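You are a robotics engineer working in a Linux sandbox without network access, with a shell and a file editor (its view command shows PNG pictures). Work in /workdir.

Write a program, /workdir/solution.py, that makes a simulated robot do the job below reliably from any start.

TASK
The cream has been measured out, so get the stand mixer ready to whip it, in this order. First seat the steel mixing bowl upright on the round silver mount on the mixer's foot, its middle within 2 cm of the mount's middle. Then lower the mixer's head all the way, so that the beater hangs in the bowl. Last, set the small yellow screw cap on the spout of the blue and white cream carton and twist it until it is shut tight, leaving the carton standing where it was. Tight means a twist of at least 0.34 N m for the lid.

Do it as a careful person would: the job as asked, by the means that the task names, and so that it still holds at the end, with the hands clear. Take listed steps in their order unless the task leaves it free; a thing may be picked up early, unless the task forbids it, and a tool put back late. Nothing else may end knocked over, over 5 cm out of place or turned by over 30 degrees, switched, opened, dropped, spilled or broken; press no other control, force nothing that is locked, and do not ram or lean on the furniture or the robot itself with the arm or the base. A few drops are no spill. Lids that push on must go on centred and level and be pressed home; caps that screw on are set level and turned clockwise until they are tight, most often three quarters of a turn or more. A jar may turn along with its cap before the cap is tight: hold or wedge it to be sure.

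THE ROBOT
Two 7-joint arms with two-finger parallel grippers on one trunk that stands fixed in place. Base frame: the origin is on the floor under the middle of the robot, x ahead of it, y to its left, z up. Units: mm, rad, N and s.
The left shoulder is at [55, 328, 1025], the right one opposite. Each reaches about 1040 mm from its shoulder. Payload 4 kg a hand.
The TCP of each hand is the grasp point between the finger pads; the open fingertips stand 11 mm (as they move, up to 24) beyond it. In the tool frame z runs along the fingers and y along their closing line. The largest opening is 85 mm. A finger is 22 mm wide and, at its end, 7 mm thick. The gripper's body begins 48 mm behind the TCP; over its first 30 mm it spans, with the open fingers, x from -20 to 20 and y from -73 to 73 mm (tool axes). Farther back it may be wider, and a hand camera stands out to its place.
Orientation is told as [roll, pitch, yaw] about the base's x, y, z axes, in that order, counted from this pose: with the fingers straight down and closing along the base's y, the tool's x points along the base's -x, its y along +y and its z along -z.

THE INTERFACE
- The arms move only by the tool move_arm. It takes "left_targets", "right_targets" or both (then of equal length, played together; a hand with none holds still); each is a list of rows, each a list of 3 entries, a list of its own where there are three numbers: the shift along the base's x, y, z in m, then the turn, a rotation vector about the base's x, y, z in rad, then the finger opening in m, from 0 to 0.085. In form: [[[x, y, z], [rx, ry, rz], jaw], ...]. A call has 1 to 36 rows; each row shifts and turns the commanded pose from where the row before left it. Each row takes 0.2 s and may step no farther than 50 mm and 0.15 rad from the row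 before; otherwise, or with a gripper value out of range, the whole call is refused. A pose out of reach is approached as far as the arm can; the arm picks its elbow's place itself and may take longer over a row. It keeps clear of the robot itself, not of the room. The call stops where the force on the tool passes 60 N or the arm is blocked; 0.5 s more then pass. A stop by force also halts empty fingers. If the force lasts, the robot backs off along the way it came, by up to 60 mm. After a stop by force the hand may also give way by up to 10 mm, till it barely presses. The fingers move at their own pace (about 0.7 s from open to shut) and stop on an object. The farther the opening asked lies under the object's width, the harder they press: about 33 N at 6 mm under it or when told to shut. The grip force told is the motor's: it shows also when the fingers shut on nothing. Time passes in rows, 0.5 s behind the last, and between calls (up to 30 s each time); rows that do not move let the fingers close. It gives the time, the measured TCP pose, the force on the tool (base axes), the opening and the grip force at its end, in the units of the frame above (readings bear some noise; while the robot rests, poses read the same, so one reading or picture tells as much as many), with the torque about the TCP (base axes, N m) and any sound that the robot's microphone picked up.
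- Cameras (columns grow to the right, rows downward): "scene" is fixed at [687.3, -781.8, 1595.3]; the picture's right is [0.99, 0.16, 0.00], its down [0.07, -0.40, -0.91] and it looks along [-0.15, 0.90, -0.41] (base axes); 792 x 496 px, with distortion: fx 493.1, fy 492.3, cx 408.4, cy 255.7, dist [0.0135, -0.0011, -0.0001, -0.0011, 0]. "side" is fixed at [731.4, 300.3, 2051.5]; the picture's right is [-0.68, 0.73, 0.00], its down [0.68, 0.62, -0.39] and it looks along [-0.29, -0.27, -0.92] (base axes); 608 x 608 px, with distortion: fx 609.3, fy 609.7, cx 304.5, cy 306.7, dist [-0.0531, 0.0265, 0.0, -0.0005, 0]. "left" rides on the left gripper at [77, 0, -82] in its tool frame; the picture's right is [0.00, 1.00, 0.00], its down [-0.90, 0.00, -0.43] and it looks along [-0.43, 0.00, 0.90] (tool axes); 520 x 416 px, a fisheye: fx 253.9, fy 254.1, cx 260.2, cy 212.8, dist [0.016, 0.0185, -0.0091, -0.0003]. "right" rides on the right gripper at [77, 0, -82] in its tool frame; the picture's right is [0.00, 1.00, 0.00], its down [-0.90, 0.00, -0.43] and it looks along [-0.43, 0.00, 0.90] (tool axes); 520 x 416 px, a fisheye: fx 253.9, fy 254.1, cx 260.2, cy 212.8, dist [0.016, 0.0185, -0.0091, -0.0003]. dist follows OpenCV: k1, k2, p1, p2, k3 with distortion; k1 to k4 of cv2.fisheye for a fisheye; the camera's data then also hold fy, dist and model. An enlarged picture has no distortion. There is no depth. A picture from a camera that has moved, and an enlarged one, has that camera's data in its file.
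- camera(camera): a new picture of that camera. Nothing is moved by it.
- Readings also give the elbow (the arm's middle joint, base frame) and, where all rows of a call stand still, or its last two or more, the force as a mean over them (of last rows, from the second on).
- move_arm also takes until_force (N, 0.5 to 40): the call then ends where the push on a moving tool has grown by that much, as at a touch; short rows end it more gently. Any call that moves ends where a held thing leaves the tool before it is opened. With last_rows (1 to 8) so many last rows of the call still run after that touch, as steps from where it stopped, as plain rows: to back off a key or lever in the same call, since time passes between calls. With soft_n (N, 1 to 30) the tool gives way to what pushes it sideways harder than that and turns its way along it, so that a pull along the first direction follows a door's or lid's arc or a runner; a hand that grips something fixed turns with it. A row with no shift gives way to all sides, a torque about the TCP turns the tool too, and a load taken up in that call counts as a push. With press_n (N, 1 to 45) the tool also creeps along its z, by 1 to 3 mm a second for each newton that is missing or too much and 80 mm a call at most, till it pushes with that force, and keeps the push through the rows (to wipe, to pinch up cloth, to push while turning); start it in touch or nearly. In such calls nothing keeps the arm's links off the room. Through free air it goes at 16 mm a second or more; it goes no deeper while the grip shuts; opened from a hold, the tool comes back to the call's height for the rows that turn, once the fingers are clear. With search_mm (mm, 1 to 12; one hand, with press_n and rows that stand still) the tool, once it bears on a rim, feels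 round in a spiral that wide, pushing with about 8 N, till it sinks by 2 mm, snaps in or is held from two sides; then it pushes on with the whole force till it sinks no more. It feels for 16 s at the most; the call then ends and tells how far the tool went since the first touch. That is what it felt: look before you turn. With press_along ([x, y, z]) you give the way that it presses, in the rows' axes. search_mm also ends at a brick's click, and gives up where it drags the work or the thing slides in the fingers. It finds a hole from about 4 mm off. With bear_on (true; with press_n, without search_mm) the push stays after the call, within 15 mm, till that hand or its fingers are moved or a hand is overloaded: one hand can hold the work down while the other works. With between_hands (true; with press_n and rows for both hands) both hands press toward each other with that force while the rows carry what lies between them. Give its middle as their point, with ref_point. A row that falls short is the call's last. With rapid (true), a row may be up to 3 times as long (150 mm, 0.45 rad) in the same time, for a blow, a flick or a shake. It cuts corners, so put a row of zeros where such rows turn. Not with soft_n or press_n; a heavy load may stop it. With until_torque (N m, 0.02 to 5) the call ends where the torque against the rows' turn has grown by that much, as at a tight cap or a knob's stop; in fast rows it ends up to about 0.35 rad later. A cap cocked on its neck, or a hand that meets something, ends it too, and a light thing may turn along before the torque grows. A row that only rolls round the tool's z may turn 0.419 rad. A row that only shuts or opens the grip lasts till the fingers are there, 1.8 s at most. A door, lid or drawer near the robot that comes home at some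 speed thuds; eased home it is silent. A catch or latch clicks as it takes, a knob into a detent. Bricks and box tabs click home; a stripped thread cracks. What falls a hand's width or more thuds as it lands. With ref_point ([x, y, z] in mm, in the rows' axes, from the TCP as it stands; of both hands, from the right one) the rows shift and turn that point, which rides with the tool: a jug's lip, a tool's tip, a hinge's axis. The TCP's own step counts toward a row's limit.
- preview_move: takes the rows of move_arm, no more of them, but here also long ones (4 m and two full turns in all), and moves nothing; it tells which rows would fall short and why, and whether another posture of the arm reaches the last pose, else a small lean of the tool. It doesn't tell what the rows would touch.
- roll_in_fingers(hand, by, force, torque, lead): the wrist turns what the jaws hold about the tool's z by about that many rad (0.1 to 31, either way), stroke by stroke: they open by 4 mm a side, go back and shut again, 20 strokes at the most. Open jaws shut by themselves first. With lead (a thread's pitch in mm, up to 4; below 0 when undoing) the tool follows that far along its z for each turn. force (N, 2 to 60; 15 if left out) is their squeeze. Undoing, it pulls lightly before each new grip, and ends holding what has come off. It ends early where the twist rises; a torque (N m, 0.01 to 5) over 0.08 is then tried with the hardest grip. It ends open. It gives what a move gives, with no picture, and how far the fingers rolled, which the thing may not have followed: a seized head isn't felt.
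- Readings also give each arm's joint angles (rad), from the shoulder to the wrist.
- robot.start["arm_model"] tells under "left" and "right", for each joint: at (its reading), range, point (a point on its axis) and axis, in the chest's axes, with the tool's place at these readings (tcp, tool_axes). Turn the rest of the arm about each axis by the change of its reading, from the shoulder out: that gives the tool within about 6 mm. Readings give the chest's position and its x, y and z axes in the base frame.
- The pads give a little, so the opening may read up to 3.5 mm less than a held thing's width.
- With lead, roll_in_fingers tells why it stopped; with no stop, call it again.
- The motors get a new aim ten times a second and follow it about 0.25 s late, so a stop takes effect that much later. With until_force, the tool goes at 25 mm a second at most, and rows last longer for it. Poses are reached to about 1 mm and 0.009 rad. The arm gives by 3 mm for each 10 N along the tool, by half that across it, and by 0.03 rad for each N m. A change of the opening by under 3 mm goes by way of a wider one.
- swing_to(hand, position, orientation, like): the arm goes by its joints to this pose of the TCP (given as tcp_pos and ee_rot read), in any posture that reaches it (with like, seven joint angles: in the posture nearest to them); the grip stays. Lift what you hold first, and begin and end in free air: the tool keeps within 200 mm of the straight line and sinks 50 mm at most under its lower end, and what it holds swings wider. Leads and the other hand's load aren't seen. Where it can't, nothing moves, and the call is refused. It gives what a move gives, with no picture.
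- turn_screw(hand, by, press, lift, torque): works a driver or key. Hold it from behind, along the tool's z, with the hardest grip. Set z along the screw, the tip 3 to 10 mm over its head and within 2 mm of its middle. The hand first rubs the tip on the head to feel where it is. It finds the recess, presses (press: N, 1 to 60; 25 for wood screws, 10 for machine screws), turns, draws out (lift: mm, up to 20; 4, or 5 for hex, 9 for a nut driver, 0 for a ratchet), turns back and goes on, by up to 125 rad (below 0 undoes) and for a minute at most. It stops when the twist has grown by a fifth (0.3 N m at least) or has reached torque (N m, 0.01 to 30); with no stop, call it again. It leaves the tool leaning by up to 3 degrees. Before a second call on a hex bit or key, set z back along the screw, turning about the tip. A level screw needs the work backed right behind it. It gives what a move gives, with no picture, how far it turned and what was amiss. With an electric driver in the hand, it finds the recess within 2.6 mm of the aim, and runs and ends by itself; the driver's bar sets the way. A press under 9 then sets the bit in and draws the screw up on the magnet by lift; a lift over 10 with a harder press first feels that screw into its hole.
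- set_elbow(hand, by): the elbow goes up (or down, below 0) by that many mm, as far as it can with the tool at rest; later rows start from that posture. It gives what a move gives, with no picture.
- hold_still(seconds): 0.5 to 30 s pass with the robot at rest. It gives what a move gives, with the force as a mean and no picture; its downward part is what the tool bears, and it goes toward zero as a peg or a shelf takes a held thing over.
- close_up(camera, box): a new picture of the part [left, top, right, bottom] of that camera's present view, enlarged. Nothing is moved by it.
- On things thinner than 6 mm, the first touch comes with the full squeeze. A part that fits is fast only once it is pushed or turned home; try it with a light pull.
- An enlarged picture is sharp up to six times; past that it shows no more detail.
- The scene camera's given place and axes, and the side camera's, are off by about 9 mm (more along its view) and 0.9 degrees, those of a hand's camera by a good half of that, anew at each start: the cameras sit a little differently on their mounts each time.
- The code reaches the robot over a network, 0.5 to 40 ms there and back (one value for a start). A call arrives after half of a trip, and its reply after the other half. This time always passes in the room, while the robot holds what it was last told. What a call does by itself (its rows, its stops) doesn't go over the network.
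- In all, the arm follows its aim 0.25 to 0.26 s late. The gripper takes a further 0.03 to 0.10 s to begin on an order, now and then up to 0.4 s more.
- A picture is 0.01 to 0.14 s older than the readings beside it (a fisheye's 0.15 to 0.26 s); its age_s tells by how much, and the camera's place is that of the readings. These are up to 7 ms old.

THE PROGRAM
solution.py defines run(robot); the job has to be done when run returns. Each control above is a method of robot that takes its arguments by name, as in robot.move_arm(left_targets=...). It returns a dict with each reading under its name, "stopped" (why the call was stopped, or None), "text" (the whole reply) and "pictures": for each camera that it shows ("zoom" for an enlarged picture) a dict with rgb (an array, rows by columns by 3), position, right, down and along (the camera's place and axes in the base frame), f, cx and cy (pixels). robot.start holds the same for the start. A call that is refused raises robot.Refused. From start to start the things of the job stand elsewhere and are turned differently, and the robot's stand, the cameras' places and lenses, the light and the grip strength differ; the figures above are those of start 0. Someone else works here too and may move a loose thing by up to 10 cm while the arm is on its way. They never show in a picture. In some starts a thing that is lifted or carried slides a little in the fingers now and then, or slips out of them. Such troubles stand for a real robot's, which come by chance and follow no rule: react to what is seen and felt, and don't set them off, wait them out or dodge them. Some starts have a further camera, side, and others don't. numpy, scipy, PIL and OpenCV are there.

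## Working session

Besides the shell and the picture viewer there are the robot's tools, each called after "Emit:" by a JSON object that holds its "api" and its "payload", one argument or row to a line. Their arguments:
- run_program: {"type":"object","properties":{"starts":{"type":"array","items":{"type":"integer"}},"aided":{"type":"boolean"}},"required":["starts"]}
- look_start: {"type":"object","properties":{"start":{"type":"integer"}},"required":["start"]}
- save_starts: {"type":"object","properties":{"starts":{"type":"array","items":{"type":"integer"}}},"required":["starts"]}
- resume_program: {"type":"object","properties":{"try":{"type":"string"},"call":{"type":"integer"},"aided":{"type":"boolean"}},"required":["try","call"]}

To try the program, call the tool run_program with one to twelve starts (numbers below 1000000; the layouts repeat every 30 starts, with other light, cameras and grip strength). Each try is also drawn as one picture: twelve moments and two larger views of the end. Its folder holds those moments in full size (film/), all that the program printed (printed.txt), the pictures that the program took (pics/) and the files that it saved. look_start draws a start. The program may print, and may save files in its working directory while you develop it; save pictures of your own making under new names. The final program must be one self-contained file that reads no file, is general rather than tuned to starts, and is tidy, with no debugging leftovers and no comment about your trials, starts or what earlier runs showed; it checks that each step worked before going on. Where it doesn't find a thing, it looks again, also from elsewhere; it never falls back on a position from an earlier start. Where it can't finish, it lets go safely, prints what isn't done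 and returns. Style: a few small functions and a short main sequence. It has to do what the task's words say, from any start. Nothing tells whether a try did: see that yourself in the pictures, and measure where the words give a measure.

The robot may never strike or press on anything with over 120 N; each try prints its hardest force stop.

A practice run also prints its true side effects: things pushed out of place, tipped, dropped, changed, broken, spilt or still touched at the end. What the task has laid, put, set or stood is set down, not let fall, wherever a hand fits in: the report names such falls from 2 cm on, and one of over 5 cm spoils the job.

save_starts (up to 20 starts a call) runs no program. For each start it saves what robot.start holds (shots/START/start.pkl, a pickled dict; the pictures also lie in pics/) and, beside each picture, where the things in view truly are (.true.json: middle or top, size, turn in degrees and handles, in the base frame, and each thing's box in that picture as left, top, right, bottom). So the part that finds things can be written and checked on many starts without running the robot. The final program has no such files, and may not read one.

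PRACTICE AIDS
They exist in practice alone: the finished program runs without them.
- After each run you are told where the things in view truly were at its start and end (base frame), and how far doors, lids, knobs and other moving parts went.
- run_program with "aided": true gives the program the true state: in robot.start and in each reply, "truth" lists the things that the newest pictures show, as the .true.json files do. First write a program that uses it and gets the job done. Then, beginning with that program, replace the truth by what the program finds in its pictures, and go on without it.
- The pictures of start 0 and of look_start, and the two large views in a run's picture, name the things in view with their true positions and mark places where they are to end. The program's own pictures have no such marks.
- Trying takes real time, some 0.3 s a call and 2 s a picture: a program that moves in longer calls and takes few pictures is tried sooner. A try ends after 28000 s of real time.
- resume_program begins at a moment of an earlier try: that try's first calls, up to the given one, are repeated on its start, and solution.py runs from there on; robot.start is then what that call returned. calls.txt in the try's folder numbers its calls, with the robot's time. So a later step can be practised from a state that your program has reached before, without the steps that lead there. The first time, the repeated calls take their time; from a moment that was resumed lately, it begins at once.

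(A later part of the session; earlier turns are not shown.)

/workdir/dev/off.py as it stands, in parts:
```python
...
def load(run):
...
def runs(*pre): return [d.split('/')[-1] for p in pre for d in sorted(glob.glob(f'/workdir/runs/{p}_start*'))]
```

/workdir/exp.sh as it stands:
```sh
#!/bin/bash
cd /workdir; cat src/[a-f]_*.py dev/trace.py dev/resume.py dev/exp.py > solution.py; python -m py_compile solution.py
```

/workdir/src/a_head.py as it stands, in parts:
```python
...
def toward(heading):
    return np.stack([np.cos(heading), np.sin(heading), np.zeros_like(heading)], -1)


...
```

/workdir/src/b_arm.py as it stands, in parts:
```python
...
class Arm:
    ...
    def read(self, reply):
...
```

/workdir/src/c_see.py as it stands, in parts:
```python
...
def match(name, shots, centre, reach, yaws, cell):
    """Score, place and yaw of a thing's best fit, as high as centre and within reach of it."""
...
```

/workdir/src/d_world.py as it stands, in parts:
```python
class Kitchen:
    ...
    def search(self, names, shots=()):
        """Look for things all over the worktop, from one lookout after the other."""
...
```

```bash
cd /workdir && cat src/c_see.py src/d_world.py
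```

```text
# ---------------------------------------------------------------- seeing

class View:
    """An enlarged picture from a hand camera."""

    def __init__(self, arm, picture):
        self.arm, self.rgb, self.pos = arm, picture["rgb"], picture["position"]
        self.axes = np.column_stack([picture[key] for key in ("right", "down", "along")])
        self.lens = np.array([[picture["f"], 0, picture["cx"]], [0, picture["f"], picture["cy"]], UP])

    def logs(self):
        return np.log(self.rgb + np.float32(20))

    def pose(self):
        """The camera's place and axes, corrected for the way it sits on its mount."""
        shift, turn = np.split(self.arm.camera_error, 2)
        return self.pos + self.axes @ shift, self.axes @ euler("xyz", *turn / 500)

    def homography(self, origin, scale=1.0):
        """Maps a level grid with that origin and cell size to pixels."""
        pos, axes = self.pose()
        return self.lens @ axes.T @ np.column_stack([*scale * np.eye(3)[:2], origin - pos])

    def ground(self, pixels, height):
        return cv2.perspectiveTransform(pixels[None], np.linalg.inv(self.homography(height * UP)))[0]


def shared_spots(views):
    """For pairs of views from different places, the pixels that show the same spot."""
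    sift, matcher = cv2.SIFT_create(1200, contrastThreshold=0.02), cv2.BFMatcher()
    spots = [(view, *sift.detectAndCompute(view.rgb, None)) for view in views]
    for (a, a_spots, a_codes), (b, b_spots, b_codes) in combinations(spots, 2):
        if norm(a.pos - b.pos) > 50 and min(len(a_spots), len(b_spots)) > 10:
            pixels = [(a_spots[m.queryIdx].pt, b_spots[m.trainIdx].pt)
                      for m, rival in matcher.knnMatch(a_codes, b_codes, 2)
                      if m.distance < 0.7 * rival.distance]
            if len(pixels) > 10:
                yield a, b, *np.swapaxes(pixels, 0, 1)


def calibrate(arms, views):
    """Fit the cameras' mounting errors so that the worktop's pattern agrees; returns its height."""
    def misfit(height):
        return np.concatenate([a.ground(p, height) - b.ground(q, height) for a, b, p, q in pairs])

    def residuals(values):
        arms[0].camera_error, arms[1].camera_error = values[1:7], values[7:]
        return np.r_[misfit(values[0])[fitting].ravel(), values[1:] / 4]

    pairs = list(shared_spots(views))
    height = max(range(600, 1100, 10), key=lambda z: np.sum(norm(misfit(z), axis=1) < 20))
    values = np.r_[height, np.zeros(12)]
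    for tolerance in (40, 8, 2):
        fitting = norm(misfit(values[0]), axis=1) < tolerance
        values = least_squares(residuals, values, loss="cauchy", f_scale=tolerance / 4).x
    return values[0]


def brightness(logs):
    return logs.mean(-1)


def blueness(logs):
    return 2 * (logs[..., 2] - logs[..., 0]).clip(0.15, 0.5)


def yellowness(logs):
    return (logs[..., 1] - logs[..., 2]).clip(0.45, 1.2)


def smoothness(logs):
    grain = abs(logs - cv2.GaussianBlur(logs, None, 2)).mean(-1)
    return -cv2.GaussianBlur(grain.clip(0, 0.06), None, 2) * 20


def ring(radius):
    """A circle as complex points. Outlines run anticlockwise round the side with more of a tone."""
    return radius * np.exp(2j * pi * np.linspace(0, 1, 360))


def line(*corners):
    return np.linspace(corners[:-1], corners[1:], 120, axis=1).ravel()


# A thing is known by outlines, each with its height and the tone that shows it.
OUTLINES = {
    "bowl": [(BOWL_HEIGHT, brightness, ring(BOWL_RADIUS + 1.5))],
    "handle": [(136, brightness, line(104 - 7j, 138 - 7j, 138 + 7j, 104 + 7j))],
    "mixer": [(MOUNT_HEIGHT, brightness, ring(MOUNT_RADIUS))],
    "foot": [(FOOT_HEIGHT, smoothness, line(-230 - 120j, 105 - 120j, 105 + 120j, -230 + 120j))],
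    "carton": [(CARTON_TOP, blueness, 26.5 * line(1 + 1j, -1 + 1j, -1 - 1j, 1 - 1j, 1 + 1j)),
               (CARTON_TOP + 1.5, blueness, ring(16)[::-1])],
    "cap": [(CAP_HEIGHT - 1, yellowness, ring(13)), (1, yellowness, ring(13))]}
LEAST_SCORE = {"bowl": 0.42, "mixer": 0.6, "carton": 0.5, "cap": 0.33}


def edge_map(views, tone, origin, cell, count):
    """Where, and which way, the tone rises on a level grid, from views taken at one place."""
    total, seen = np.zeros((count, count, 2), np.float32), 1e-6
    for view in views:
        image = tone(view.logs())
        image = cv2.GaussianBlur(image, None, 0.6 * cell * view.lens[0, 0] / (view.pos - origin)[2])
        grid = cv2.warpPerspective(image, view.homography(origin, cell), (count, count),
                                   flags=cv2.INTER_LINEAR | cv2.WARP_INVERSE_MAP, borderValue=np.nan)
        rise = np.dstack([cv2.Sobel(grid, -1, 1, 0), cv2.Sobel(grid, -1, 0, 1)])
        rise /= np.hypot(norm(rise, axis=2, keepdims=True), 0.6)
        total, seen = total + np.nan_to_num(rise), seen + np.isfinite(rise)
    return cv2.GaussianBlur(np.float32(total / seen), None, 0.9 / cell)


def stencil(outline, half):
    """Inward normals of an outline on a grid, with a total length of one."""
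    grid = np.zeros((2 * half + 1, 2 * half + 1), np.complex64)
    cells = np.round((outline[1:] + outline[:-1]) / 2) + half * (1 + 1j)
    np.add.at(grid, (cells.imag.astype(int), cells.real.astype(int)), 1j * np.diff(outline))
    return np.dstack([grid.real, grid.imag]) / abs(grid).sum()


def match(name, shots, centre, reach, yaws, cell):
    """Score, place and yaw of a thing's best fit, as high as centre and within reach of it."""
    cells, scores = int(reach / cell), 0
    for height, tone, outline in OUTLINES[name]:
        half = int(abs(outline).max() / cell) + 2
        origin = centre + height * UP - (cells + half) * cell * LEVEL
        stencils = [stencil(outline * np.exp(1j * yaw) / cell, half) for yaw in yaws]
        maps = [edge_map(views, tone, origin, cell, 2 * (cells + half) + 1) for views in shots]
        scores += np.array([[cv2.matchTemplate(m, s, cv2.TM_CCORR) for s in stencils] for m in maps])
    turn, row, column = np.unravel_index((scores.clip(0)**2).sum(0).argmax(), scores.shape[1:])
    place = centre + cell * np.array([column - cells, row - cells, 0])
    return scores[:, turn, row, column].max() / len(OUTLINES[name]), place, yaws[turn]


def is_plain(view, centre, radius):
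    """Whether a level disc shows no grooves and no edges."""
    cells = 8 * radius
    grid = cv2.warpPerspective(brightness(view.logs()), view.homography(centre - radius * LEVEL, 0.25),
                               (cells, cells), flags=cv2.INTER_LINEAR | cv2.WARP_INVERSE_MAP)
    detail = abs(cv2.GaussianBlur(grid, None, 2) - cv2.GaussianBlur(grid, None, 6))
    return detail[np.hypot(*np.indices(grid.shape) - cells / 2) < cells / 2].mean() < 0.035


def photograph(arm, boxes):
    """A shot: views of parts of the hand camera's picture, taken once the arm has come to rest."""
    arm.load(1)
    replies = (arm.robot.close_up(camera=arm.name, box=list(map(int, box))) for box in boxes)
    return [View(arm, reply["pictures"]["zoom"]) for reply in replies]


def overview(arm):
    return photograph(arm, [(20, 80, 180, 290), (175, 60, 345, 250), (340, 80, 500, 290)])


def zoom(arm, target, radius):
    """A shot of a ball in the room; it is empty unless the hand camera looks down on that."""
    sight = target - arm.pos - arm.rot @ CAMERA_PLACE
    x, y, z = sight @ arm.rot @ CAMERA_AXES
    side = np.hypot(x, y)
    pixel = FISHEYE_SIZE / 2 + FISHEYE_FOCUS * np.arctan2(side, z) * np.array([x, y]) / side
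    if np.any(abs(pixel / FISHEYE_SIZE - 0.5) > 0.46) or sight[2] > -0.4 * norm(sight):
        return []
    half = np.clip(FISHEYE_FOCUS * radius / np.hypot(side, z), 40, 125)
    pixel = np.clip(pixel, half + 15, FISHEYE_SIZE - half - 15)
    return photograph(arm, [(*pixel - half, *pixel + half)])


class Kitchen:
    """What is known of the worktop and of the things on it."""

    def __init__(self, robot):
        self.arms = left, right = Arm(robot, "left"), Arm(robot, "right")
        left.other, right.other = right, left
        self.worktop = self.mixer = self.bowl = self.carton = self.cap = self.unseen = None
        self.yaws, self.head_angle, self.cap_handled = {}, HEAD_RAISED, False

    def head_frame(self, angle):
        return self.mixer + euler("Z", self.yaws["mixer"]) @ HINGE, euler("ZY", self.yaws["mixer"], -angle)

    def seat(self):
        """The bowl's place on the mount. Its handle shifts its middle a little off its axis."""
        return self.mixer + MOUNT_HEIGHT * UP - 4 * toward(self.yaws["bowl"])

    def bowl_offset(self):
        return norm((self.bowl - self.seat()) * LEVEL)

    def cap_on_spout(self):
        return norm(self.cap - self.carton - CAP_SEATED * UP) < 6

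    def fence_off(self):
        """Take the worktop behind and beyond the bowl, where the job has no business, as occupied."""
        axes = euler("Z", bearing(self.mixer))
        axes[:, 1] *= np.sign(self.bowl @ axes[:, 1])
        depth, aside, _ = self.bowl @ axes
        self.unseen = solid(self.worktop * UP, axes, (depth + 60, max(aside + 40, 190), 0),
                            (depth + 700, aside + 700, 320))

    def solids(self, *without):
        """Everything that the arms keep clear of, but for the named parts."""
        parts = {"worktop": solid(self.worktop * UP, np.eye(3), (-2e3, -2e3, -2e3), (2e3, 2e3, 0)),
                 "unseen": self.unseen}
        if self.mixer is not None:
            body, head = (self.mixer, euler("Z", self.yaws["mixer"])), self.head_frame(self.head_angle)
            parts.update(foot=solid(*body, (-240, -122, 0), (107, 122, 40), 30),
                         column=solid(*body, (-235, -48, 0), (-115, 48, 232), 15),
                         head=solid(*head, (-48, -63, 0), (275, 63, 116), 10),
                         dial=solid(*head, (20, 60, 26), (80, 90, 86)),
                         hub=solid(*head, (162, -43, -24), (248, 43, 0), 43),
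                         beater=solid(head[0], head[1] @ euler("Y", pi / 2),
                                      (65, -59, 200), (180, 59, 210), 35),
                         bar=solid(*head, (275, -39, 51), (308, 39, 61), 10))
        if self.bowl is not None:
            body = self.bowl, euler("Z", self.yaws["bowl"])
            parts.update(bowl=solid(*body, (-100, -100, 20), (100, 100, BOWL_HEIGHT), 100),
                         handle=solid(*body, (90, -7, 55), (138, 7, 140)))
        if self.carton is not None:
            parts.update(carton=solid(self.carton, euler("Z", self.yaws["carton"]),
                                      (-29, -29, 0), (29, 29, CARTON_TOP), 3),
                         spout=solid(self.carton, np.eye(3), (-14, -14, 0), (14, 14, 138), 14))
        return [part for name, part in parts.items() if part and name not in without]

    def note(self, name, shots, centres, reach):
        """Take a thing's place from the shots; tells whether they show it."""
        turns = radians(range(-40, 50, 10)) if name == "carton" else np.zeros(1)
        score, place, yaw = max((match(name, shots, centre, reach, turns, 2) for centre in centres),
                                key=lambda found: found[0])
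        if score < LEAST_SCORE[name]:
            return False
        if name in ("carton", "cap"):
            _, place, self.yaws[name] = match(name, shots, place, 5, yaw + turns / 6, 0.4)
        elif reach > 100:
            part, cell = ("handle", 2) if name == "bowl" else ("foot", 4)
            self.yaws[name] = match(part, shots, place, 4, radians(range(-180, 180)), cell)[2]
        setattr(self, name, place)
        return True

    def glance(self, name, reach=12):
        """Measure a thing afresh with the hands where they are; tells whether it is still there."""
        place, (height, _, outline) = getattr(self, name), OUTLINES[name][0]
        target, size = place + height * UP, 1.4 * abs(outline).max() + reach
        return any(self.note(name, [zoom(arm, target, size)], [place], reach)
                   for arm in sorted(self.arms, key=lambda arm: norm(arm.pos - target)))

    def confirm(self, name, reach=12):
        if not self.glance(name, reach):
            raise Failed(f"the {name} is not where it was expected")

    def search(self, names, shots=()):
        """Look for things all over the worktop, from one lookout after the other."""
        shots, lookouts = list(shots), list(product(LOOKOUTS, self.arms))[len(shots):]
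        while names:
            if len(shots) >= 4:
                middle = np.array([500, 0, self.worktop])
                levels = {"bowl": middle + np.outer((0, FOOT_HEIGHT, MOUNT_HEIGHT), UP)}
                names = [n for n in names if not self.note(n, shots, levels.get(n, [middle]), 800)]
            if names and not lookouts:
                raise Failed(f"the {names[0]} is nowhere to be seen")
            if names:
                lookout, arm = lookouts.pop(0)
                known = lookout[0] < 200 or "mixer" not in names
                if known and arm.ease(*arm.lookout(*lookout), arm.jaw, self.solids()) > 5:
                    self.park(arm, lookout)
                    shots.append(overview(arm))

    def find(self, *names):
        self.search([name for name in names if not self.glance(name)])

    def park(self, arm, lookout=ASIDE):
        pos, rot = arm.lookout(*lookout)
        if norm(pos - arm.pos) > 10:
            arm.travel(pos, rot, self.solids())
```

```bash
cd /workdir && cat src/e_plan.py
```

```text
# ---------------------------------------------------------------- choosing grasps

# The models of the arms and the things are padded: a choice may overlap them by this much.
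PADDING = 8


def best(what, ease, cost, enough=20):
    """Index of the cheapest choice among those with the most room, up to enough of it."""
    index = np.argmax(np.minimum(ease, enough) - cost - (ease < 0) * (50 - 10 * ease))
    if ease[index] < -PADDING:
        raise Failed(f"there is no room to {what}")
    return index


def least(*eases):
    return np.min(np.broadcast_arrays(*eases), 0)


# ---------------------------------------------------------------- the bowl

RIM_DEPTH, RIM_JAW, CARRY_HEIGHT = 16, 30, MOUNT_HEIGHT + 40


def rim_grasp(bowl, heading, tilt, side):
    """Tool pose that pinches the bowl's wall, with the bowl to the hand's left (1) or right (-1)."""
    pos = bowl + BOWL_RADIUS * toward(heading - side * pi / 2) + (BOWL_HEIGHT - RIM_DEPTH) * UP
    return pos, aim(heading, tilt)


def plan_bowl_release(kitchen, arm):
    """The hand's heading, tilt and side with which it best fits under the raised head."""
    heading, tilt, side = choices(radians(range(-180, 180, 6)), radians([25, 32, 39, 46]), (1, -1))
    pos, rot = rim_grasp(kitchen.mixer + MOUNT_HEIGHT * UP, heading, tilt, side)
    solids = kitchen.solids("bowl", "handle")
    ease = least(*(arm.ease(pos + lift * UP, rot, RIM_JAW, solids) for lift in (0, 45)))
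    i = best("seat the bowl", ease, 20 * tilt + norm(pos - kitchen.bowl, axis=1) / 25)
    return heading[i], tilt[i], side[i]


def bowl_outline(place, yaw):
    """Points round the bowl's wall and at the end of its handle."""
    ring = BOWL_RADIUS * toward(radians(range(0, 360, 15)))
    points = np.r_[ring, [[138, 0, 0]]] + 60 * UP
    return place[..., None, :] + points @ euler("Z", -yaw)


def plan_bowl_pick(kitchen, arm, last_heading, tilt, side):
    """The hand's heading for taking up the bowl, and a place to carry the bowl by."""
    inward, aside = kitchen.unseen[1].T[:2]
    turn, across, back = choices(radians(range(-120, 121, 10)), (20, 70, 120, 180), (5, 50))
    first, last = kitchen.bowl * [1, 1, 0] + kitchen.mixer * UP, kitchen.mixer
    detour = -np.outer(across, aside) - np.outer(back, inward)
    via = first + detour * min(1, norm(last - first) / 250)**2
    heading, solids = last_heading - turn, kitchen.solids("bowl", "handle")
    pos, rot = rim_grasp(kitchen.bowl, heading, tilt, side)
    eases = [arm.ease(pos + lift * UP, rot, RIM_JAW, solids) + 10 for lift in (0, CARRY_HEIGHT)]
    eases.append(100 * (abs(wrap(heading - side * pi / 2 - kitchen.yaws["bowl"])) - 0.5))
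    tall = kitchen.solids("bowl", "handle", "foot", "worktop")
    for part in np.linspace(0, 1, 9):
        place = via + part * (last - via)
        pose = rim_grasp(place + CARRY_HEIGHT * UP, heading + part * turn, tilt, side)
        outline = bowl_outline(place, kitchen.yaws["bowl"] + part * turn)
        early = bowl_outline(first + part * (via - first), kitchen.yaws["bowl"])
        eases += [arm.ease(*pose, 5, solids), distance(outline, tall).min(-1) + 5,
                  distance(early, [s for s in tall if s is not kitchen.unseen]).min(-1) + 5]
    crowding = sum((150 - norm((outline[:, -1] - thing)[:, :2], axis=1)).clip(0)
                   for thing in (kitchen.carton, kitchen.cap))
    i = best("carry the bowl", least(*eases), 4 * abs(turn) + crowding / 12 + (across + back) / 80)
    return heading[i], via[i]


# ---------------------------------------------------------------- the head

BAR_JAW = 38


def bar_grasp(kitchen, angle, swerve, lag, roll):
    """Tool pose with a finger above and one below the handle bar of the head, raised by angle.

    The hand points at the head's face when swerve is 0 and along the bar when it is a quarter
    turn; lag is the part of the head's turn that the hand doesn't share.
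    """
    hinge, axes = kitchen.head_frame(angle)
    rot = euler("ZYZ", kitchen.yaws["mixer"], -angle * (1 - lag), swerve) @ euler("YZ", -pi / 2, roll)
    bar = hinge + axes @ HEAD_BAR + np.multiply.outer(24 * np.sin(swerve)**3, axes[:, 1])
    return bar - 4 * rot[..., 2], rot


def plan_head(kitchen):
    """The arm and the grasp with which to lead the head all the way down."""
    index, *grasp = choices((0, 1), radians(range(-90, 91, 10)), (0, 0.3, 0.6), (-pi / 2, pi / 2))
    swerve, lag, _ = grasp
    raised, eases = kitchen.head_angle, [np.where(lag * abs(swerve) < 0.35, 50, -50)]
    for kitchen.head_angle in np.linspace(0, raised, 6):
        pos, rot = bar_grasp(kitchen, kitchen.head_angle, *grasp)
        back = 55 * rot[..., 2] * (kitchen.head_angle in (0, raised))
        for place in (pos, pos - back):
            solids = kitchen.solids("bar", "head")
            eases.append(np.choose(index.astype(int),
                                   [arm.ease(place, rot, BAR_JAW, solids) for arm in kitchen.arms]))
    slant = abs(wrap(bearing(rot[..., 2]) - bearing(kitchen.mixer)))
    i = best("lower the head", least(*eases), 5 * lag + 8 * slant, enough=30)
    return kitchen.arms[int(index[i])], [value[i] for value in grasp]


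# ---------------------------------------------------------------- the cap

CAP_JAW, HOVER, CAP_CARRIED, TWIST_STEP = 38, 45, SPOUT_TOP + 25, 0.06
CapPlan = namedtuple("CapPlan", "arm pick_heading tilt heading stroke hold waiting")

# Ways to turn a fallen cap: the hand's tilt at the pinch, then its tilt and roll at the release.
ROLL_OVER, ROLL_ASIDE, LEAN_BACK = radians([(45, 45, 166), (45, 45, 90), (25, 72, 0)])


def cap_grasp(cap, heading, tilt):
    """Tool pose whose lowest fingertip corners lie just above the underside of a level cap."""
    rot, ahead = aim(heading, tilt), np.minimum(PAD_HALF, 1.8 / np.tan(tilt + 1e-3))
    corner = cap + 1.5 * UP - np.expand_dims(ahead, -1) * toward(heading)
    return corner - rot @ [-PAD_HALF, 0, FINGER_TIP], rot


def beside_spout(kitchen, heading):
    """Where the carried cap waits, so that its hand's camera sees the spout past it."""
    return kitchen.carton + CAP_CARRIED * UP - 35 * toward(heading)


def carton_grasp(kitchen, heading, tilt, height, back=0):
    """Tool pose that holds the carton's sides, or stands back from that."""
    rot = aim(heading, tilt)
    return kitchen.carton + np.multiply.outer(height, UP) - np.expand_dims(back, -1) * rot[..., 2], rot


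def carton_wait(kitchen, heading, *hold):
    """Tool pose short of the carton, and short of the cap that the other hand has yet to fetch."""
    beyond_cap = toward(heading) @ (kitchen.carton - kitchen.cap)
    return carton_grasp(kitchen, heading, *hold, np.clip(beyond_cap + 130, 65, 220))


HEADINGS, TILTS = radians(range(-180, 180, 10)), radians(range(0, 51, 5))


def cap_room(kitchen, arm, cap, *without):
    """Room for the hand on and above a cap by tilt and heading, as a function of the other arm."""
    pos, rot = cap_grasp(cap, *np.meshgrid(HEADINGS, TILTS))
    solids, places = kitchen.solids("worktop", *without), np.array([pos, pos + HOVER * UP])
    low, high = arm.ease(places, rot, CAP_JAW, solids)
    ease, joints = least(low, high + 8), arm.posture(places, rot)

    def beside(*other_pose):
        room, usable, balls = ease.copy(), ease > -PADDING, arm.other.balls(arm.other.posture(*other_pose), 75)
        room[usable] = least(ease[usable], *arm.gap(joints[:, usable], CAP_JAW, balls) - 8)
        return room

    return beside


def carton_holds(kitchen, arm):
    """The better ways to hold the carton from the side, each with its room and its cost.

    Twisting wedges a carton that is held askew one way; the other way, it first turns it square.
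    """
    holds = choices(radians(range(-180, 180, 6)), radians([82, 70, 58]), (40, 60))
    pos, rot = carton_grasp(kitchen, *holds)
    solids = kitchen.solids("carton", "spout")
    askew = wrap(4 * (kitchen.yaws["carton"] - holds[0])) / 4
    apart = norm(pos - HAND * rot[..., 2] - arm.other.shoulder, axis=1)
    way_in = np.linspace(carton_wait(kitchen, *holds)[0], pos, 4)
    ease = least(*arm.ease(way_in, rot, 85, solids), 200 * (0.49 - abs(askew + 0.08)), apart - 210)
    cost = 20 * askew**2 + 30 * askew.clip(0) + (400 - apart).clip(0) / 20
    return [(holds[:, i], ease[i], cost[i])
            for i in np.argsort(cost - ease.clip(None, 15))[:30] if ease[i] > -PADDING]


def plan_twist(pick, twist):
    """Room, cost, tilt, first heading and stroke, from the room at the loose cap and the spout."""
    steps = np.arange(4, 13)[:, None, None]
    room = np.minimum.accumulate([np.roll(twist, step, 1) for step in range(13)])[4:].clip(None, 18)
    pick = pick.max(1, keepdims=True).clip(None, 12)
    cost = 12 * abs(TILTS[:, None] - 0.15) + 50 / steps + abs(HEADINGS - 0.1 * steps) - room - pick
    k, row, column = index = np.unravel_index(cost.argmin(), cost.shape)
    return min(room[index], pick[row, 0]), cost[index], TILTS[row], HEADINGS[column], radians(10 * k + 40)


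def plan_cap(kitchen):
    """How one hand fetches and twists the cap, while the other one holds the carton."""
    options = []
    for arm in kitchen.arms:
        at_spout = cap_room(kitchen, arm, kitchen.carton + CAP_SEATED * UP, "carton", "spout")
        at_cap = at_spout if kitchen.cap_on_spout() else cap_room(kitchen, arm, kitchen.cap)
        for hold, hold_room, hold_cost in carton_holds(kitchen, arm.other):
            waiting = carton_wait(kitchen, *hold)
            pick, twist = at_cap(*waiting), at_spout(*carton_grasp(kitchen, *hold))
            room, cost, tilt, heading, stroke = plan_twist(pick, twist)
            merit = pick[TILTS == tilt][0].clip(None, 20) - 2 * abs(wrap(HEADINGS - heading))
            plan = CapPlan(arm, HEADINGS[merit.argmax()], tilt, heading, stroke, hold, waiting)
            options.append((min(room, hold_room), cost + hold_cost - min(hold_room, 15), plan))
    if not options:
        raise Failed("there is no room to hold the carton")
    rooms, costs, plans = zip(*options)
    return plans[best("screw on the cap", np.array(rooms), np.array(costs), enough=0)]


def plan_turn(kitchen, cap, tilt, last_tilt, roll):
    """The arm and heading with room to pinch a cap, and then to lean and roll the hand."""
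    index, heading = choices((0, 1), HEADINGS)
    pos, rot = cap_grasp(cap, heading, last_tilt)
    poses = [cap_grasp(cap, heading, tilt)]
    poses += [(pos + HOVER * abs(np.sin(angle)) * UP, rot @ euler("Z", angle))
              for angle in np.linspace(-roll, roll, 7)]
    eases = [least(*(arm.ease(*pose, CAP_JAW, kitchen.solids("worktop")) for pose in poses))
             for arm in kitchen.arms]
    i = best("get at the fallen cap", np.choose(index.astype(int), eases), abs(heading))
    return kitchen.arms[int(index[i])], heading[i]
```

```bash
cd /workdir && cat src/f_steps.py; cat dev/exp.py
```

```text
# ---------------------------------------------------------------- the steps

def survey(kitchen):
    """Look over the worktop with both hands, fit their cameras and find the things."""
    views, shots = [], []
    for arm in kitchen.arms:
        views += photograph(arm, [(40, 150, 260, 330), (260, 150, 480, 330)])
        arm.move(arm.pos + [-90, 0, 60], jaw=5, step=25, rest=0)
    for lookout, arm in product(LOOKOUTS[:3], kitchen.arms):
        arm.swing(arm.posture(*arm.lookout(*lookout)))
        shots.append(overview(arm))
    kitchen.worktop = calibrate(kitchen.arms, sum(shots, views))
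    kitchen.search(["mixer", "bowl", "carton", "cap"], shots)
    kitchen.fence_off()


def pinch_bowl(kitchen, arm, *grasp):
    pos, rot = rim_grasp(kitchen.bowl, *grasp)
    above = (kitchen.worktop + 90 - kitchen.bowl[2]) * UP
    arm.grip(RIM_JAW)
    arm.travel(pos + above, rot, kitchen.solids())
    hidden_by_beater = kitchen.bowl_offset() < BOWL_RADIUS
    if not hidden_by_beater:
        kitchen.confirm("bowl")
    for height in (45, 0):
        arm.glide(*rim_grasp(kitchen.bowl + height * UP, *grasp))
    arm.grip(0)
    if arm.opening < 2:
        raise Failed("the bowl's rim is not between the fingers")


def carry_bowl(kitchen, arm, heading, via, last_heading, *hold):
    """Lift the bowl and bring it over the mount; if it meets something, set it back."""
    stops = [(kitchen.bowl * LEVEL + kitchen.worktop * UP, heading),
             *zip(np.linspace(via, kitchen.mixer, 6), np.linspace(heading, last_heading, 6))]
    way_back = []
    try:
        arm.glide(arm.pos + 40 * UP, force=2 * BOWL_WEIGHT)
        for place, turned in stops:
            arm.glide(*rim_grasp(place + CARRY_HEIGHT * UP, turned, *hold))
            way_back.insert(0, (arm.pos, arm.rot))
            if arm.force[2] > -BOWL_WEIGHT / 2:
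                raise Failed("the bowl does not hang from the hand")
    except Failed:
        if arm.opening > 2:
            arm.follow(way_back, until_force=15)
            set_bowl_down(arm, kitchen.bowl, heading, *hold)
        raise


def set_bowl_down(arm, place, *grasp):
    """The bowl hangs askew from its rim: feel by how much, land its low edge, then roll it level."""
    pos, rot = rim_grasp(place, *grasp)
    arm.touch_down(arm.pos[2] - pos[2] + 3)
    sag, inward = arm.pos[2] - pos[2], (place - pos) * LEVEL / BOWL_RADIUS
    landing = pos + sag * UP + 0.9 * min(sag, 14) * inward
    arm.follow([(arm.pos + 5 * UP, rot), (landing + 5 * UP, rot)], step=4)
    arm.follow([(landing, rot), (pos, rot)], step=2, until_force=16)


def leave_bowl(kitchen, arm):
    """Let go of the bowl on the mount and see where it stands."""
    arm.grip(RIM_JAW)
    arm.glide(arm.pos * LEVEL + (kitchen.worktop + MOUNT_HEIGHT + BOWL_HEIGHT + 30) * UP)
    kitchen.bowl = kitchen.seat()
    kitchen.park(arm, ACROSS)
    kitchen.confirm("bowl", 40)


def seat_bowl(kitchen):
    kitchen.find("bowl", "carton")
    arm = min(kitchen.arms, key=lambda arm: norm(arm.shoulder - kitchen.bowl))
    kitchen.park(arm.other, ACROSS)
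    grasp = plan_bowl_release(kitchen, arm)
    if kitchen.bowl_offset() > 40:
        heading, via = plan_bowl_pick(kitchen, arm, *grasp)
        pinch_bowl(kitchen, arm, heading, *grasp[1:])
        carry_bowl(kitchen, arm, heading, via, *grasp)
        kitchen.yaws["bowl"] += grasp[0] - heading
        set_bowl_down(arm, kitchen.seat(), *grasp)
        leave_bowl(kitchen, arm)
    if kitchen.bowl_offset() > 8:
        pinch_bowl(kitchen, arm, *grasp)
        arm.move(*rim_grasp(kitchen.seat(), *grasp), step=2, until_force=15)
        leave_bowl(kitchen, arm)
    if kitchen.bowl_offset() > 11:
        raise Failed("the bowl is not in the middle of the mount")
    print(f"The bowl is seated, {kitchen.bowl_offset():.0f} mm from its place on the mount.")


def lower_head(kitchen):
    """Lead the head down by its handle bar and press it onto its stop."""
    if not kitchen.glance("bowl") or kitchen.bowl_offset() > 13:
        seat_bowl(kitchen)
    arm, grasp = plan_head(kitchen)
    kitchen.park(arm.other)
    poses = [bar_grasp(kitchen, angle, *grasp) for angle in np.linspace(kitchen.head_angle, 0.02, 12)]
    pos, rot = poses[0]
    arm.grip(BAR_JAW)
    arm.travel(pos - 55 * rot[:, 2], rot, kitchen.solids())
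    arm.glide(pos - 6 * rot[:, 2], rot)
    arm.grip(14)
    blocked = arm.follow(poses, until_force=20)
    shut = not blocked and arm.touch_down(30, force=12) and arm.pos[2] < poses[-1][0][2]
    if not shut:
        arm.follow([pose for pose in poses[::-1] if pose[0][2] > arm.pos[2]], until_force=20)
    arm.move(arm.pos + 3 * UP, jaw=BAR_JAW)
    arm.move(arm.pos - 55 * arm.rot[:, 2])
    if not shut:
        raise Failed("the head did not come all the way down")
    kitchen.head_angle = 0
    kitchen.park(arm)
    print("The head is down.")


def hold_carton(kitchen, arm, hold):
    """Grip the carton low on its sides, while the other hand watches from above."""
    for back in (60, 0):
        kitchen.confirm("carton")
        arm.glide(*carton_grasp(kitchen, *hold, back))
    kitchen.confirm("carton")
    arm.grip(0)
    if arm.opening < 2 * CARTON_HALF - 10:
        raise Failed("the carton is not in the hand")


def take_cap(kitchen, arm, heading, tilt):
    """Pinch the cap and lift it; returns its place in the tool's frame."""
    arm.grip(CAP_JAW)
    arm.travel(*cap_grasp(kitchen.cap + HOVER * UP, heading, tilt), kitchen.solids("worktop"))
    kitchen.confirm("cap")
    arm.glide(*cap_grasp(kitchen.cap + 16 * UP, heading, tilt))
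    kitchen.confirm("cap")
    pos, rot = cap_grasp(kitchen.cap, heading, tilt)
    arm.move(pos + 13 * UP, rot)
    if not arm.touch_down(22) or arm.pos[2] > pos[2] + 4:
        raise Failed("the fingers did not get down round the cap")
    arm.move(pos * LEVEL + (arm.pos[2] + 3) * UP, rot)
    arm.grip(0)
    held, kitchen.cap_handled = (kitchen.cap - arm.pos) @ arm.rot, True
    arm.glide(pos + HOVER * UP, rot)
    if arm.opening < CAP_HEIGHT / 2:
        raise Failed("the cap did not come up with the hand")
    return held


def cap_is_upright(kitchen):
    """Look straight down on the cap: only its top is a plain disc."""
    above, tilt = kitchen.cap + CAP_CARRIED * UP, radians(40)
    arm, heading = plan_turn(kitchen, above, tilt, tilt, 0)
    kitchen.park(arm.other)
    arm.grip(CAP_JAW)
    arm.travel(*cap_grasp(above, heading, tilt), kitchen.solids())
    shot = zoom(arm, kitchen.cap, 55)
    seen = kitchen.note("cap", [shot], [kitchen.cap], 36)
    return seen and is_plain(shot[0], kitchen.cap + CAP_HEIGHT * UP, 10)


def turn_cap(kitchen, tilt, last_tilt, roll):
    """Lift the fallen cap, turn the hand and lay the cap down again."""
    arm, heading = plan_turn(kitchen, kitchen.cap, tilt, last_tilt, roll)
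    kitchen.park(arm.other)
    take_cap(kitchen, arm, heading, tilt)
    held_by_its_faces = arm.opening < 2 * CAP_HEIGHT
    if held_by_its_faces:
        _, last_tilt, roll = ROLL_ASIDE
    rolls = euler("Z", np.linspace(0, np.copysign(roll, -arm.joints[6]), 4))
    arm.follow([(arm.pos, rot) for rot in aim(heading, last_tilt) @ rolls], until_force=7)
    arm.touch_down(2 * HOVER, force=2)
    arm.move(arm.pos + 2 * UP, jaw=arm.opening + 9, rest=4)
    arm.glide(arm.pos + HOVER * (UP - arm.rot[:, 2]))


def right_cap(kitchen):
    """Turn a cap that may have fallen till it lies open side down."""
    for turn in 3 * (ROLL_OVER, LEAN_BACK):
        if cap_is_upright(kitchen):
            return
        kitchen.find("cap")
        turn_cap(kitchen, *turn)
    raise Failed("the cap does not lie open side down")


def carry_cap(kitchen, arm, goal, last_heading, tilt):
    """Carry the cap level, low and slowly to a place."""
    def pose(nodes):
        return cap_grasp(100 * nodes[..., :3], ahead + nodes[..., 3], tilt)

    def postures(nodes):
        return arm.posture(*pose(nodes))

    ahead, heading = bearing(kitchen.carton - arm.shoulder), bearing(-arm.rot[:, 0])
    cap = arm.pos - cap_grasp(np.zeros(3), heading, tilt)[0]
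    ends = [*cap / 100, wrap(heading - ahead)], [*goal / 100, wrap(last_heading - ahead)]
    limits = np.min(ends, 0) - [1, 1, 0, 1], np.max(ends, 0) + [1, 1, 0.2, 1]
    for node in arm.route(ends, 0.5, limits, kitchen.solids(), 12, postures):
        arm.glide(*pose(node))


def cap_pose(cap, held, heading, tilt):
    rot = aim(heading, tilt)
    return cap - rot @ held, rot


def set_cap(kitchen, arm, held, heading, tilt):
    """Rest the cap on the spout's rim to learn how it lies in the fingers, then let it sink on."""
    kitchen.confirm("carton")
    rim = kitchen.carton + SPOUT_TOP * UP
    arm.move(*cap_pose(rim + 12 * UP - 6 * toward(heading), held, heading, tilt))
    arm.touch_down(20, force=2)
    kitchen.cap = rim - 6 * toward(heading)
    kitchen.confirm("cap")
    held, rim_height = (kitchen.cap - arm.pos) @ arm.rot, arm.pos[2]
    arm.move(arm.pos + 4 * UP)
    for _ in range(2):
        arm.move(*cap_pose(rim + 4 * UP, held, heading, tilt))
    arm.touch_down(14, force=3)
    if arm.pos[2] > rim_height - 3:
        arm.follow([], rest=5, press_n=6, press_along=[0, 0, -1], search_mm=4)
    if arm.pos[2] > rim_height - 2.5:
        raise Failed("the cap did not go onto the spout")
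    kitchen.cap = (arm.pos + arm.rot @ held) * LEVEL + (kitchen.worktop + CAP_SEATED - 2) * UP


def tighten_cap(arm, cap, tilt, heading, stroke):
    """Turn the cap clockwise in small steps, with a light press; returns the twist and the turn."""
    pos, rot = cap_grasp(cap, heading, tilt)
    held, twists, angle = (cap - pos) @ rot, [0], 0
    while len(twists) * TWIST_STEP < 4 * pi:
        arm.grip(CAP_JAW)
        arm.follow([cap_grasp(cap, heading - back, tilt) for back in np.linspace(angle, 0, 8)], step=20)
        arm.move(pos, rot)
        free = arm.load(4)[1][2]
        arm.grip(0)
        for angle in np.arange(TWIST_STEP, stroke, TWIST_STEP):
            eased = arm.pos + arm.rot @ held + (arm.force - 4 * UP) / 10
            if arm.move(*cap_pose(eased, held, heading - angle, tilt)) or arm.opening < CAP_RADIUS:
                raise Failed("the cap is not between the fingers")
            twists.append((arm.torque if twists[-1] < 0.15 else arm.load()[1])[2] - free)
            if min(twists[-2:]) > TIGHT + 0.03:
                return twists[-1], len(twists) * TWIST_STEP
    raise Failed("the cap does not get tight")


def leave_carton(plan):
    plan.arm.move(plan.arm.pos + HOVER * UP)
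    plan.arm.other.grip(85)
    plan.arm.other.move(*plan.waiting)


def fetch_cap(kitchen, plan):
    """Bring the cap to the carton, hold that and set the cap on; failing that, lay the cap back."""
    arm, tilt, heading = plan.arm, plan.tilt, plan.heading
    held = take_cap(kitchen, arm, plan.pick_heading, tilt)
    source = kitchen.cap
    try:
        carry_cap(kitchen, arm, beside_spout(kitchen, heading), heading, tilt)
        hold_carton(kitchen, arm.other, plan.hold)
        set_cap(kitchen, arm, held, heading, tilt)
    except Failed:
        kitchen.cap = source
        leave_carton(plan)
        if arm.opening > CAP_HEIGHT / 2:
            carry_cap(kitchen, arm, source + HOVER * UP, plan.pick_heading, tilt)
            arm.touch_down(HOVER + 10)
        raise


def cap_carton(kitchen):
    kitchen.find("carton", "cap")
    if kitchen.cap_handled and not kitchen.cap_on_spout():
        right_cap(kitchen)
    arm, _, tilt, heading, stroke, hold, waiting = plan = plan_cap(kitchen)
    kitchen.park(arm)
    arm.grip(CAP_JAW)
    arm.other.grip(85)
    arm.other.travel(*waiting, kitchen.solids())
    if kitchen.cap_on_spout():
        arm.travel(*cap_grasp(beside_spout(kitchen, heading), heading, tilt), kitchen.solids())
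        hold_carton(kitchen, arm.other, hold)
    else:
        fetch_cap(kitchen, plan)
    try:
        twist, turned = tighten_cap(arm, kitchen.cap, tilt, heading, stroke)
    finally:
        arm.grip(CAP_JAW)
        leave_carton(plan)
    print(f"The cap is tight: {twist:.2f} N m after {np.degrees(turned):.0f} degrees.")


def let_go(kitchen):
    """Open both hands and take them out of the way."""
    for arm in sorted(kitchen.arms, key=lambda arm: -arm.chain(arm.joints)[1][2]):
        if arm.jaw < arm.opening - 1:
            arm.grip(min(arm.opening + 20, 85))
        kitchen.park(arm)


def attempt(step, kitchen, troubles, tries=4):
    for _ in range(tries):
        try:
            step(kitchen)
            return True
        except troubles as trouble:
            print(f"Trouble: {trouble}")
        if step is not let_go and kitchen.worktop is not None:
            attempt(let_go, kitchen, troubles, 2)
    return False


def run(robot):
    kitchen = Kitchen(robot)
    steps = {"finding the things": survey, "seating the bowl": seat_bowl,
             "lowering the head": lower_head, "capping the carton": cap_carton,
             "clearing the hands": let_go}
    for done, step in enumerate(steps.values()):
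        if not attempt(step, kitchen, (Failed, robot.Refused)):
            print("Not done:", ", ".join(list(steps)[done:]))
            return


def run(robot):
    k=resumed(robot,worktop=910.7,mixer=np.array([619,-30,910.7]),bowl=np.array([496,-312,910.7]),carton=np.array([543,242,910.7]),yaws=dict(mixer=pi,bowl=2.2,carton=-.05)); k.fence_off(); k.bowl=k.seat(); k.head_angle=0
    k.arms[0].camera_error=np.array([7.1,.5,.8,.3,-1.9,-3.7]); k.arms[1].camera_error=np.array([-.6,2.3,6,-2,-.1,-1.1])
    for a in k.arms[::-1]: a.jaw=a.opening=min(float(a.opening),85); k.park(a); a.grip(CAP_JAW)
    k.cap=np.array([720,190,910.7])
    global turn_cap; tc=turn_cap
    def turn_cap(k,*a):
        tc(k,*a); R=k.arms[0].robot; [R.camera(camera=c) for c in('left','right')]; print(_D(a),*[_T['lid'][a] for a in('centre','yaw','tilt')])
    def twirl(d):
        arm,h=plan_turn(k,k.cap,*ROLL_OVER); k.park(arm.other); take_cap(k,arm,h,pi/4); arm.follow([(arm.pos,arm.rot@r) for r in euler('Z',np.linspace(0,np.copysign(2.9,-arm.joints[6]),4))])
        arm.move(arm.pos,euler('Z',d)@arm.rot); arm.touch_down(90,force=2); arm.grip(CAP_JAW); arm.move(arm.pos+50*UP); arm.robot.camera(camera=arm.name); print('twirl',*[_T['lid'][a] for a in('centre','yaw','tilt')])
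    try:
        turn_cap(k,*ROLL_OVER); print(cap_is_upright(k)); turn_cap(k,*LEAN_BACK); print('-- right'); right_cap(k)
        twirl(-.9); print('-- right'); right_cap(k); print('done')
    finally: _pk.dump(_views,open('views.pkl','wb'))
```

```bash
cd /workdir && cat dev/off.py dev/trouble.py dev/trace.py dev/resume.py dev/ed.py; ls runs | tail -12
```

```text
import sys,re,glob,pickle
sys.path[:0]=['/workdir','/workdir/dev']
exec(''.join(open(f).read() for f in sorted(glob.glob('/workdir/src/[a-f]_*.py'))))
class FA: pass
def load(run):
    t=open(f'/workdir/runs/{run}/trace.txt').read()
    m=re.search(r'calibrate ([\d.]+) \[(.*?)\] \[(.*?)\]',t); arms={}
    for n,g in (('left',2),('right',3)):
        a=arms[n]=FA(); a.name=n; a.camera_error=np.array(m[g].split(),float)
    out=[]
    for n,arm,where,rgb,pos,axes,lens,ap,ar,T in pickle.load(open(f'/workdir/runs/{run}/views.pkl','rb')):
        v=View.__new__(View); v.arm,v.rgb,v.pos,v.axes,v.lens=arms[arm],rgb,pos,axes,lens; v.n,v.where,v.T,v.ap,v.ar=n,where,T,ap,ar; out.append(v)
    return float(m[1]),out
def runs(*pre): return [d.split('/')[-1] for p in pre for d in sorted(glob.glob(f'/workdir/runs/{p}_start*'))]


# ---- injected troubles
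import zlib as _z
def _inject(robot):
    rng=np.random.default_rng(_z.crc32(robot.start['pictures']['scene']['rgb'][::40,::40].tobytes())+SALT)
    todo={k for k in KINDS}
    if 'move2' in todo: todo.add(rng.choice(['cap','carton']))
    find=Kitchen.find
    def _find(k,*names):
        find(k,*names); w=_sys._getframe(1).f_code.co_name
        for n in names:
            if n in todo and (n=='bowl' or w!='seat_bowl'):
                todo.discard(n); p0=getattr(k,n); r={'bowl':100,'carton':45,'cap':20}[n]
                for _ in range(300):
                    p=p0+rng.uniform(40,100)*toward(rng.uniform(0,7))
                    if distance(p+30*UP,k.solids('worktop',n,*{'bowl':['handle','unseen'],'carton':['spout'],'cap':[]}[n]))>r+10 and (n=='cap' or norm(p-k.cap)>r+25) and (n!='bowl' or p[0]<p0[0]+5) and p[0]<max(p0[0],760):
                        setattr(k,n,p); print('INJECT belief',n,(p-p0)[:2]); _say('INJECT',n); break
    Kitchen.find=_find
    glide=Arm.glide; left={'carry_bowl':rng.uniform(*BOWL_AT),'carry_cap':rng.uniform(20,150)}
    def _glide(a,pos,rot=None,**k):
        f=_sys._getframe(1); w=f.f_code.co_name
        if w in todo:
            stop=None
            for t in np.linspace(0,1,30):
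                q=a.pos+t*(pos-a.pos)
                if w=='carry_cap': hit=t*norm(pos-a.pos)>left[w]
                else:
                    L=f.f_locals; hit='place' in L and norm((L['place']+q-pos-L['kitchen'].mixer)[:2])<left[w]
                if hit: stop=q; break
            if w=='carry_cap': left[w]-=norm(pos-a.pos)
            if stop is not None:
                todo.discard(w); glide(a,stop,rot); a.grip(a.opening+14); a.move(a.pos+(25*UP if w=='carry_bowl' else 0)); a.grip(0); a.robot.camera(camera='scene'); a.robot.camera(camera=a.name)
                t=_T.get('mixer bowl' if w=='carry_bowl' else 'lid'); print('INJECT drop',w,round(left[w]),t['centre'],'tilt',t['tilt']); _say('INJECT',w)
                raise Failed('injected slip')
        return glide(a,pos,rot,**k)
    Arm.glide=_glide
_run2=run
def run(robot): _inject(robot); _run2(robot)


# ---- development tracing
import pickle as _pk, sys as _sys, time as _time
np.set_printoptions(precision=1,suppress=True,linewidth=250)
_log=open('trace.txt','w'); _views=[]
def _say(*a): print(*a,file=_log,flush=True)
def _where():
    f=_sys._getframe(2); o=[]
    while f and f.f_code.co_name!='run':
        if f.f_code.co_name[0] not in '<_': o.append(f.f_code.co_name)
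        f=f.f_back
    return '/'.join([n for n in o[::-1] if n not in('follow','attempt')][1:4])
class _Robot:
    def __init__(s,r): s.r=r; s.start=r.start; s.Refused=r.Refused; s.n=0
    def __getattr__(s,name):
        def _call(**k):
            s.n+=1
            try: r=getattr(s.r,name)(**k)
            except s.r.Refused as e: _say(f'#{s.n} {name} REFUSED {e}',{a:np.round(b,2).tolist() for a,b in k.items() if a in ('position','like')}); raise
            for t in r.get('truth',[]): _T[t['name']]=t
            h=k.get('hand') or ('left' if 'left_targets' in k else 'right' if 'right_targets' in k else None)
            if h:
                ex=[l[:170] for l in r['text'].split('\n') if not l.startswith(('left_','right_','chest','clock','left joints','right joints'))]
                _say(f"#{s.n} {r['clock']} {h[0]} {_where()} {np.array(r[h+'_tcp_pos'])} F{np.array(r[h+'_wrist_force'])} T{r[h+'_ft_torque']} o{r[h+'_opening']} g{r[h+'_gripper_force']}",*ex,*([r[h+'_joint angles']] if name=='swing_to' else []))
            return r
        return _call
_T={}
_names={'bowl':'mixer bowl','mixer':'stand mixer','carton':'double cream carton','cap':'lid'}
_match=match
def match(name,shots,centre,reach,yaws,cell):
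    r=_match(name,shots,centre,reach,yaws,cell); t=_T.get(_names.get(name)); e=''
    if t:
        p=np.array(t['centre']); y=radians(t['yaw'])
        p=p+(68*toward(y-pi/2) if name=='mixer' else -18.5*toward(y) if name=='bowl' else 0)
        e=f"err{(r[1]-p)[:2]} true z{p[2]} yaw{t['yaw']} tilt{t['tilt']}"
    _say(f'   see {name} {shots[0][0].arm.name[0] if len(shots)==1 and shots[0] else ""} {r[0]:.2f} {r[1]} {np.degrees(r[2]):.0f}',e)
    return r
_photograph=photograph
def photograph(arm,boxes):
    v=_photograph(arm,boxes)
    _views.extend((arm.robot.n,arm.name,_where(),x.rgb,x.pos,x.axes,x.lens,arm.pos,arm.rot,dict(_T)) for x in v); return v
def _wrap(name,fmt):
    f=globals()[name]
    def _g(*a,**k):
        r=f(*a,**k); _say('  ',name,fmt(r,*a)); return r
    globals()[name]=_g
_D=lambda x:np.round(np.degrees(x))
_wrap('calibrate',lambda r,arms,v:f'{r:.1f} {arms[0].camera_error} {arms[1].camera_error}')
_wrap('best',lambda i,what,ease,*a:f'{what} ease {ease[i]:.0f}')
_wrap('plan_bowl_release',lambda r,*a:f'{_D(r[:2])} {r[2]}')
_wrap('plan_bowl_pick',lambda r,*a:f'{_D(r[0])} {r[1]}')
_wrap('plan_head',lambda r,*a:f'{r[0].name} {np.array(r[1])}')
_wrap('plan_cap',lambda r,*a:f'{r[0].name} {_D(r[1])} twist {_D(r[2:5])} hold {_D(r[5][:2])} {r[5][2]}')
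_wrap('is_plain',lambda r,*a:r)
_wrap('plan_turn',lambda r,*a:f'{r[0].name} {_D(r[1])} {_D(a[2:])}')
_load=Arm.load
def _l(s,count=3):
    r=_load(s,count)
    if count>1: _say(f'   load {s.name[0]} F{r[0]} T{np.round(r[1]*100)} other T{np.round(np.array(s.robot.last[s.other.name+"_ft_torque"])*100) if 0 else ""}')
    return r
Arm.load=_l
_Failed=Failed.__init__
Failed.__init__=lambda s,m:(_say('!! FAILED',m),_Failed(s,m))[1]
_run=run
def run(robot):
    for t in robot.start.get('truth',[]): _T[t['name']]=t
    try: _run(_Robot(robot))
    finally: _pk.dump(_views,open('views.pkl','wb'))


# ---- resumed experiments
def resumed(robot, **known):
    R=_Robot(robot)
    s0=_pk.load(open('/workdir/shots/0/start.pkl','rb'))
    R.start={**{k:s0[k] for k in ('arm_model','chest position')},**robot.hold_still(seconds=0.5)}
    k=Kitchen(R); k.__dict__.update(known); return k
def state(k,tag='',look=True):
    l,r=k.arms; rs=[l.robot.hold_still(seconds=0.5) for _ in range(3)]
    l.read(rs[-1]); r.read(rs[-1])
    if look: l.robot.camera(camera='right')
    m=lambda key:np.mean([x[key] for x in rs],0)
    tr=' '.join(f"{n[-3:]}{_T[n]['centre']}y{_T[n]['yaw']}t{_T[n]['tilt']}" for n in('lid','double cream carton') if n in _T) if look else ''
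    print(tag,f"h{np.degrees(bearing(l.rot[:,0])):.1f} z{l.pos[2]} F{m('left_wrist_force')} Tz{m('left_ft_torque')[2]:.2f} o{l.opening} | r Tz{m('right_ft_torque')[2]:.2f} o{r.opening} g{rs[-1]['right_gripper_force']}",tr.replace('.0','').replace(' ',''))
def sub(p,*pairs):
    s=open(p).read()
    for a,b in pairs:
        assert a in s,(p,a); s=s.replace(a,b)
    open(p,'w').write(s)
def cut(p,a,b,new):
    s=open(p).read(); i=s.index(a); j=s.index(b,i) if b else len(s); open(p,'w').write(s[:i]+new+s[j:])
A,B,C,D,E,F=(f'/workdir/src/{n}.py' for n in 'a_head b_arm c_see d_world e_plan f_steps'.split())
023_start140
024_start150
024_start155
024_start158
024_start166
024_start169
024_start178
025_start140
026_start140
027_start140
028_start140
029_start140
```

```bash
cd /workdir && cat > /tmp/p.py <<'E'
exec(open('dev/off.py').read())
rng=np.random.default_rng(0)
res={}
for r in runs('022')[:6]:
    z,vs=load(r)
    t=open(f'runs/{r}/trace.txt').read()
    m=re.search(r'see cap  [\d.]+ \[(.*?)\]',t); cap=np.array(m[1].split(),float)
    for v in [v for v in vs if 'take_cap' in v.where or 'find' in v.where]:
        s0=match('cap',[[v]],cap,12,np.zeros(1),2)
        if s0[0]<.4: continue
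        for d in (14,18,22,26,30,36,44):
            for _ in range(3):
                s=match('cap',[[v]],s0[1]+d*toward(rng.uniform(0,7)),12,np.zeros(1),2)
                e=int(norm(s[1]-s0[1])//3*3)
                res.setdefault(e,[]).append(s[0])
for e in sorted(res): print(e,len(res[e]),np.round(np.percentile(res[e],[0,50,100]),2))
E
python /tmp/p.py
```

```text
0 118 [0.29 0.61 0.92]
3 56 [0.13 0.46 0.78]
6 63 [0.13 0.38 0.56]
9 83 [0.05 0.2  0.4 ]
12 89 [0.02 0.11 0.26]
15 42 [0.   0.06 0.25]
18 31 [0.   0.04 0.2 ]
21 11 [-0.09  0.03  0.18]
24 1 [0.04 0.04 0.04]
33 4 [0.   0.   0.02]
36 24 [0. 0. 0.]
39 49 [0. 0. 0.]
42 28 [0.   0.   0.07]
45 29 [0.   0.   0.05]
48 27 [0. 0. 0.]
51 9 [0. 0. 0.]
54 7 [0. 0. 0.]
57 1 [0. 0. 0.]
```

```bash
cd /workdir && sed -i 's/"cap": 0.33}/"cap": 0.17}/' src/c_see.py && ./exp.sh && grep -n LEAST_SCORE src/*.py
```

```text
src/c_see.py:94:LEAST_SCORE = {"bowl": 0.42, "mixer": 0.6, "carton": 0.5, "cap": 0.17}
src/d_world.py:60:        if score < LEAST_SCORE[name]:
```

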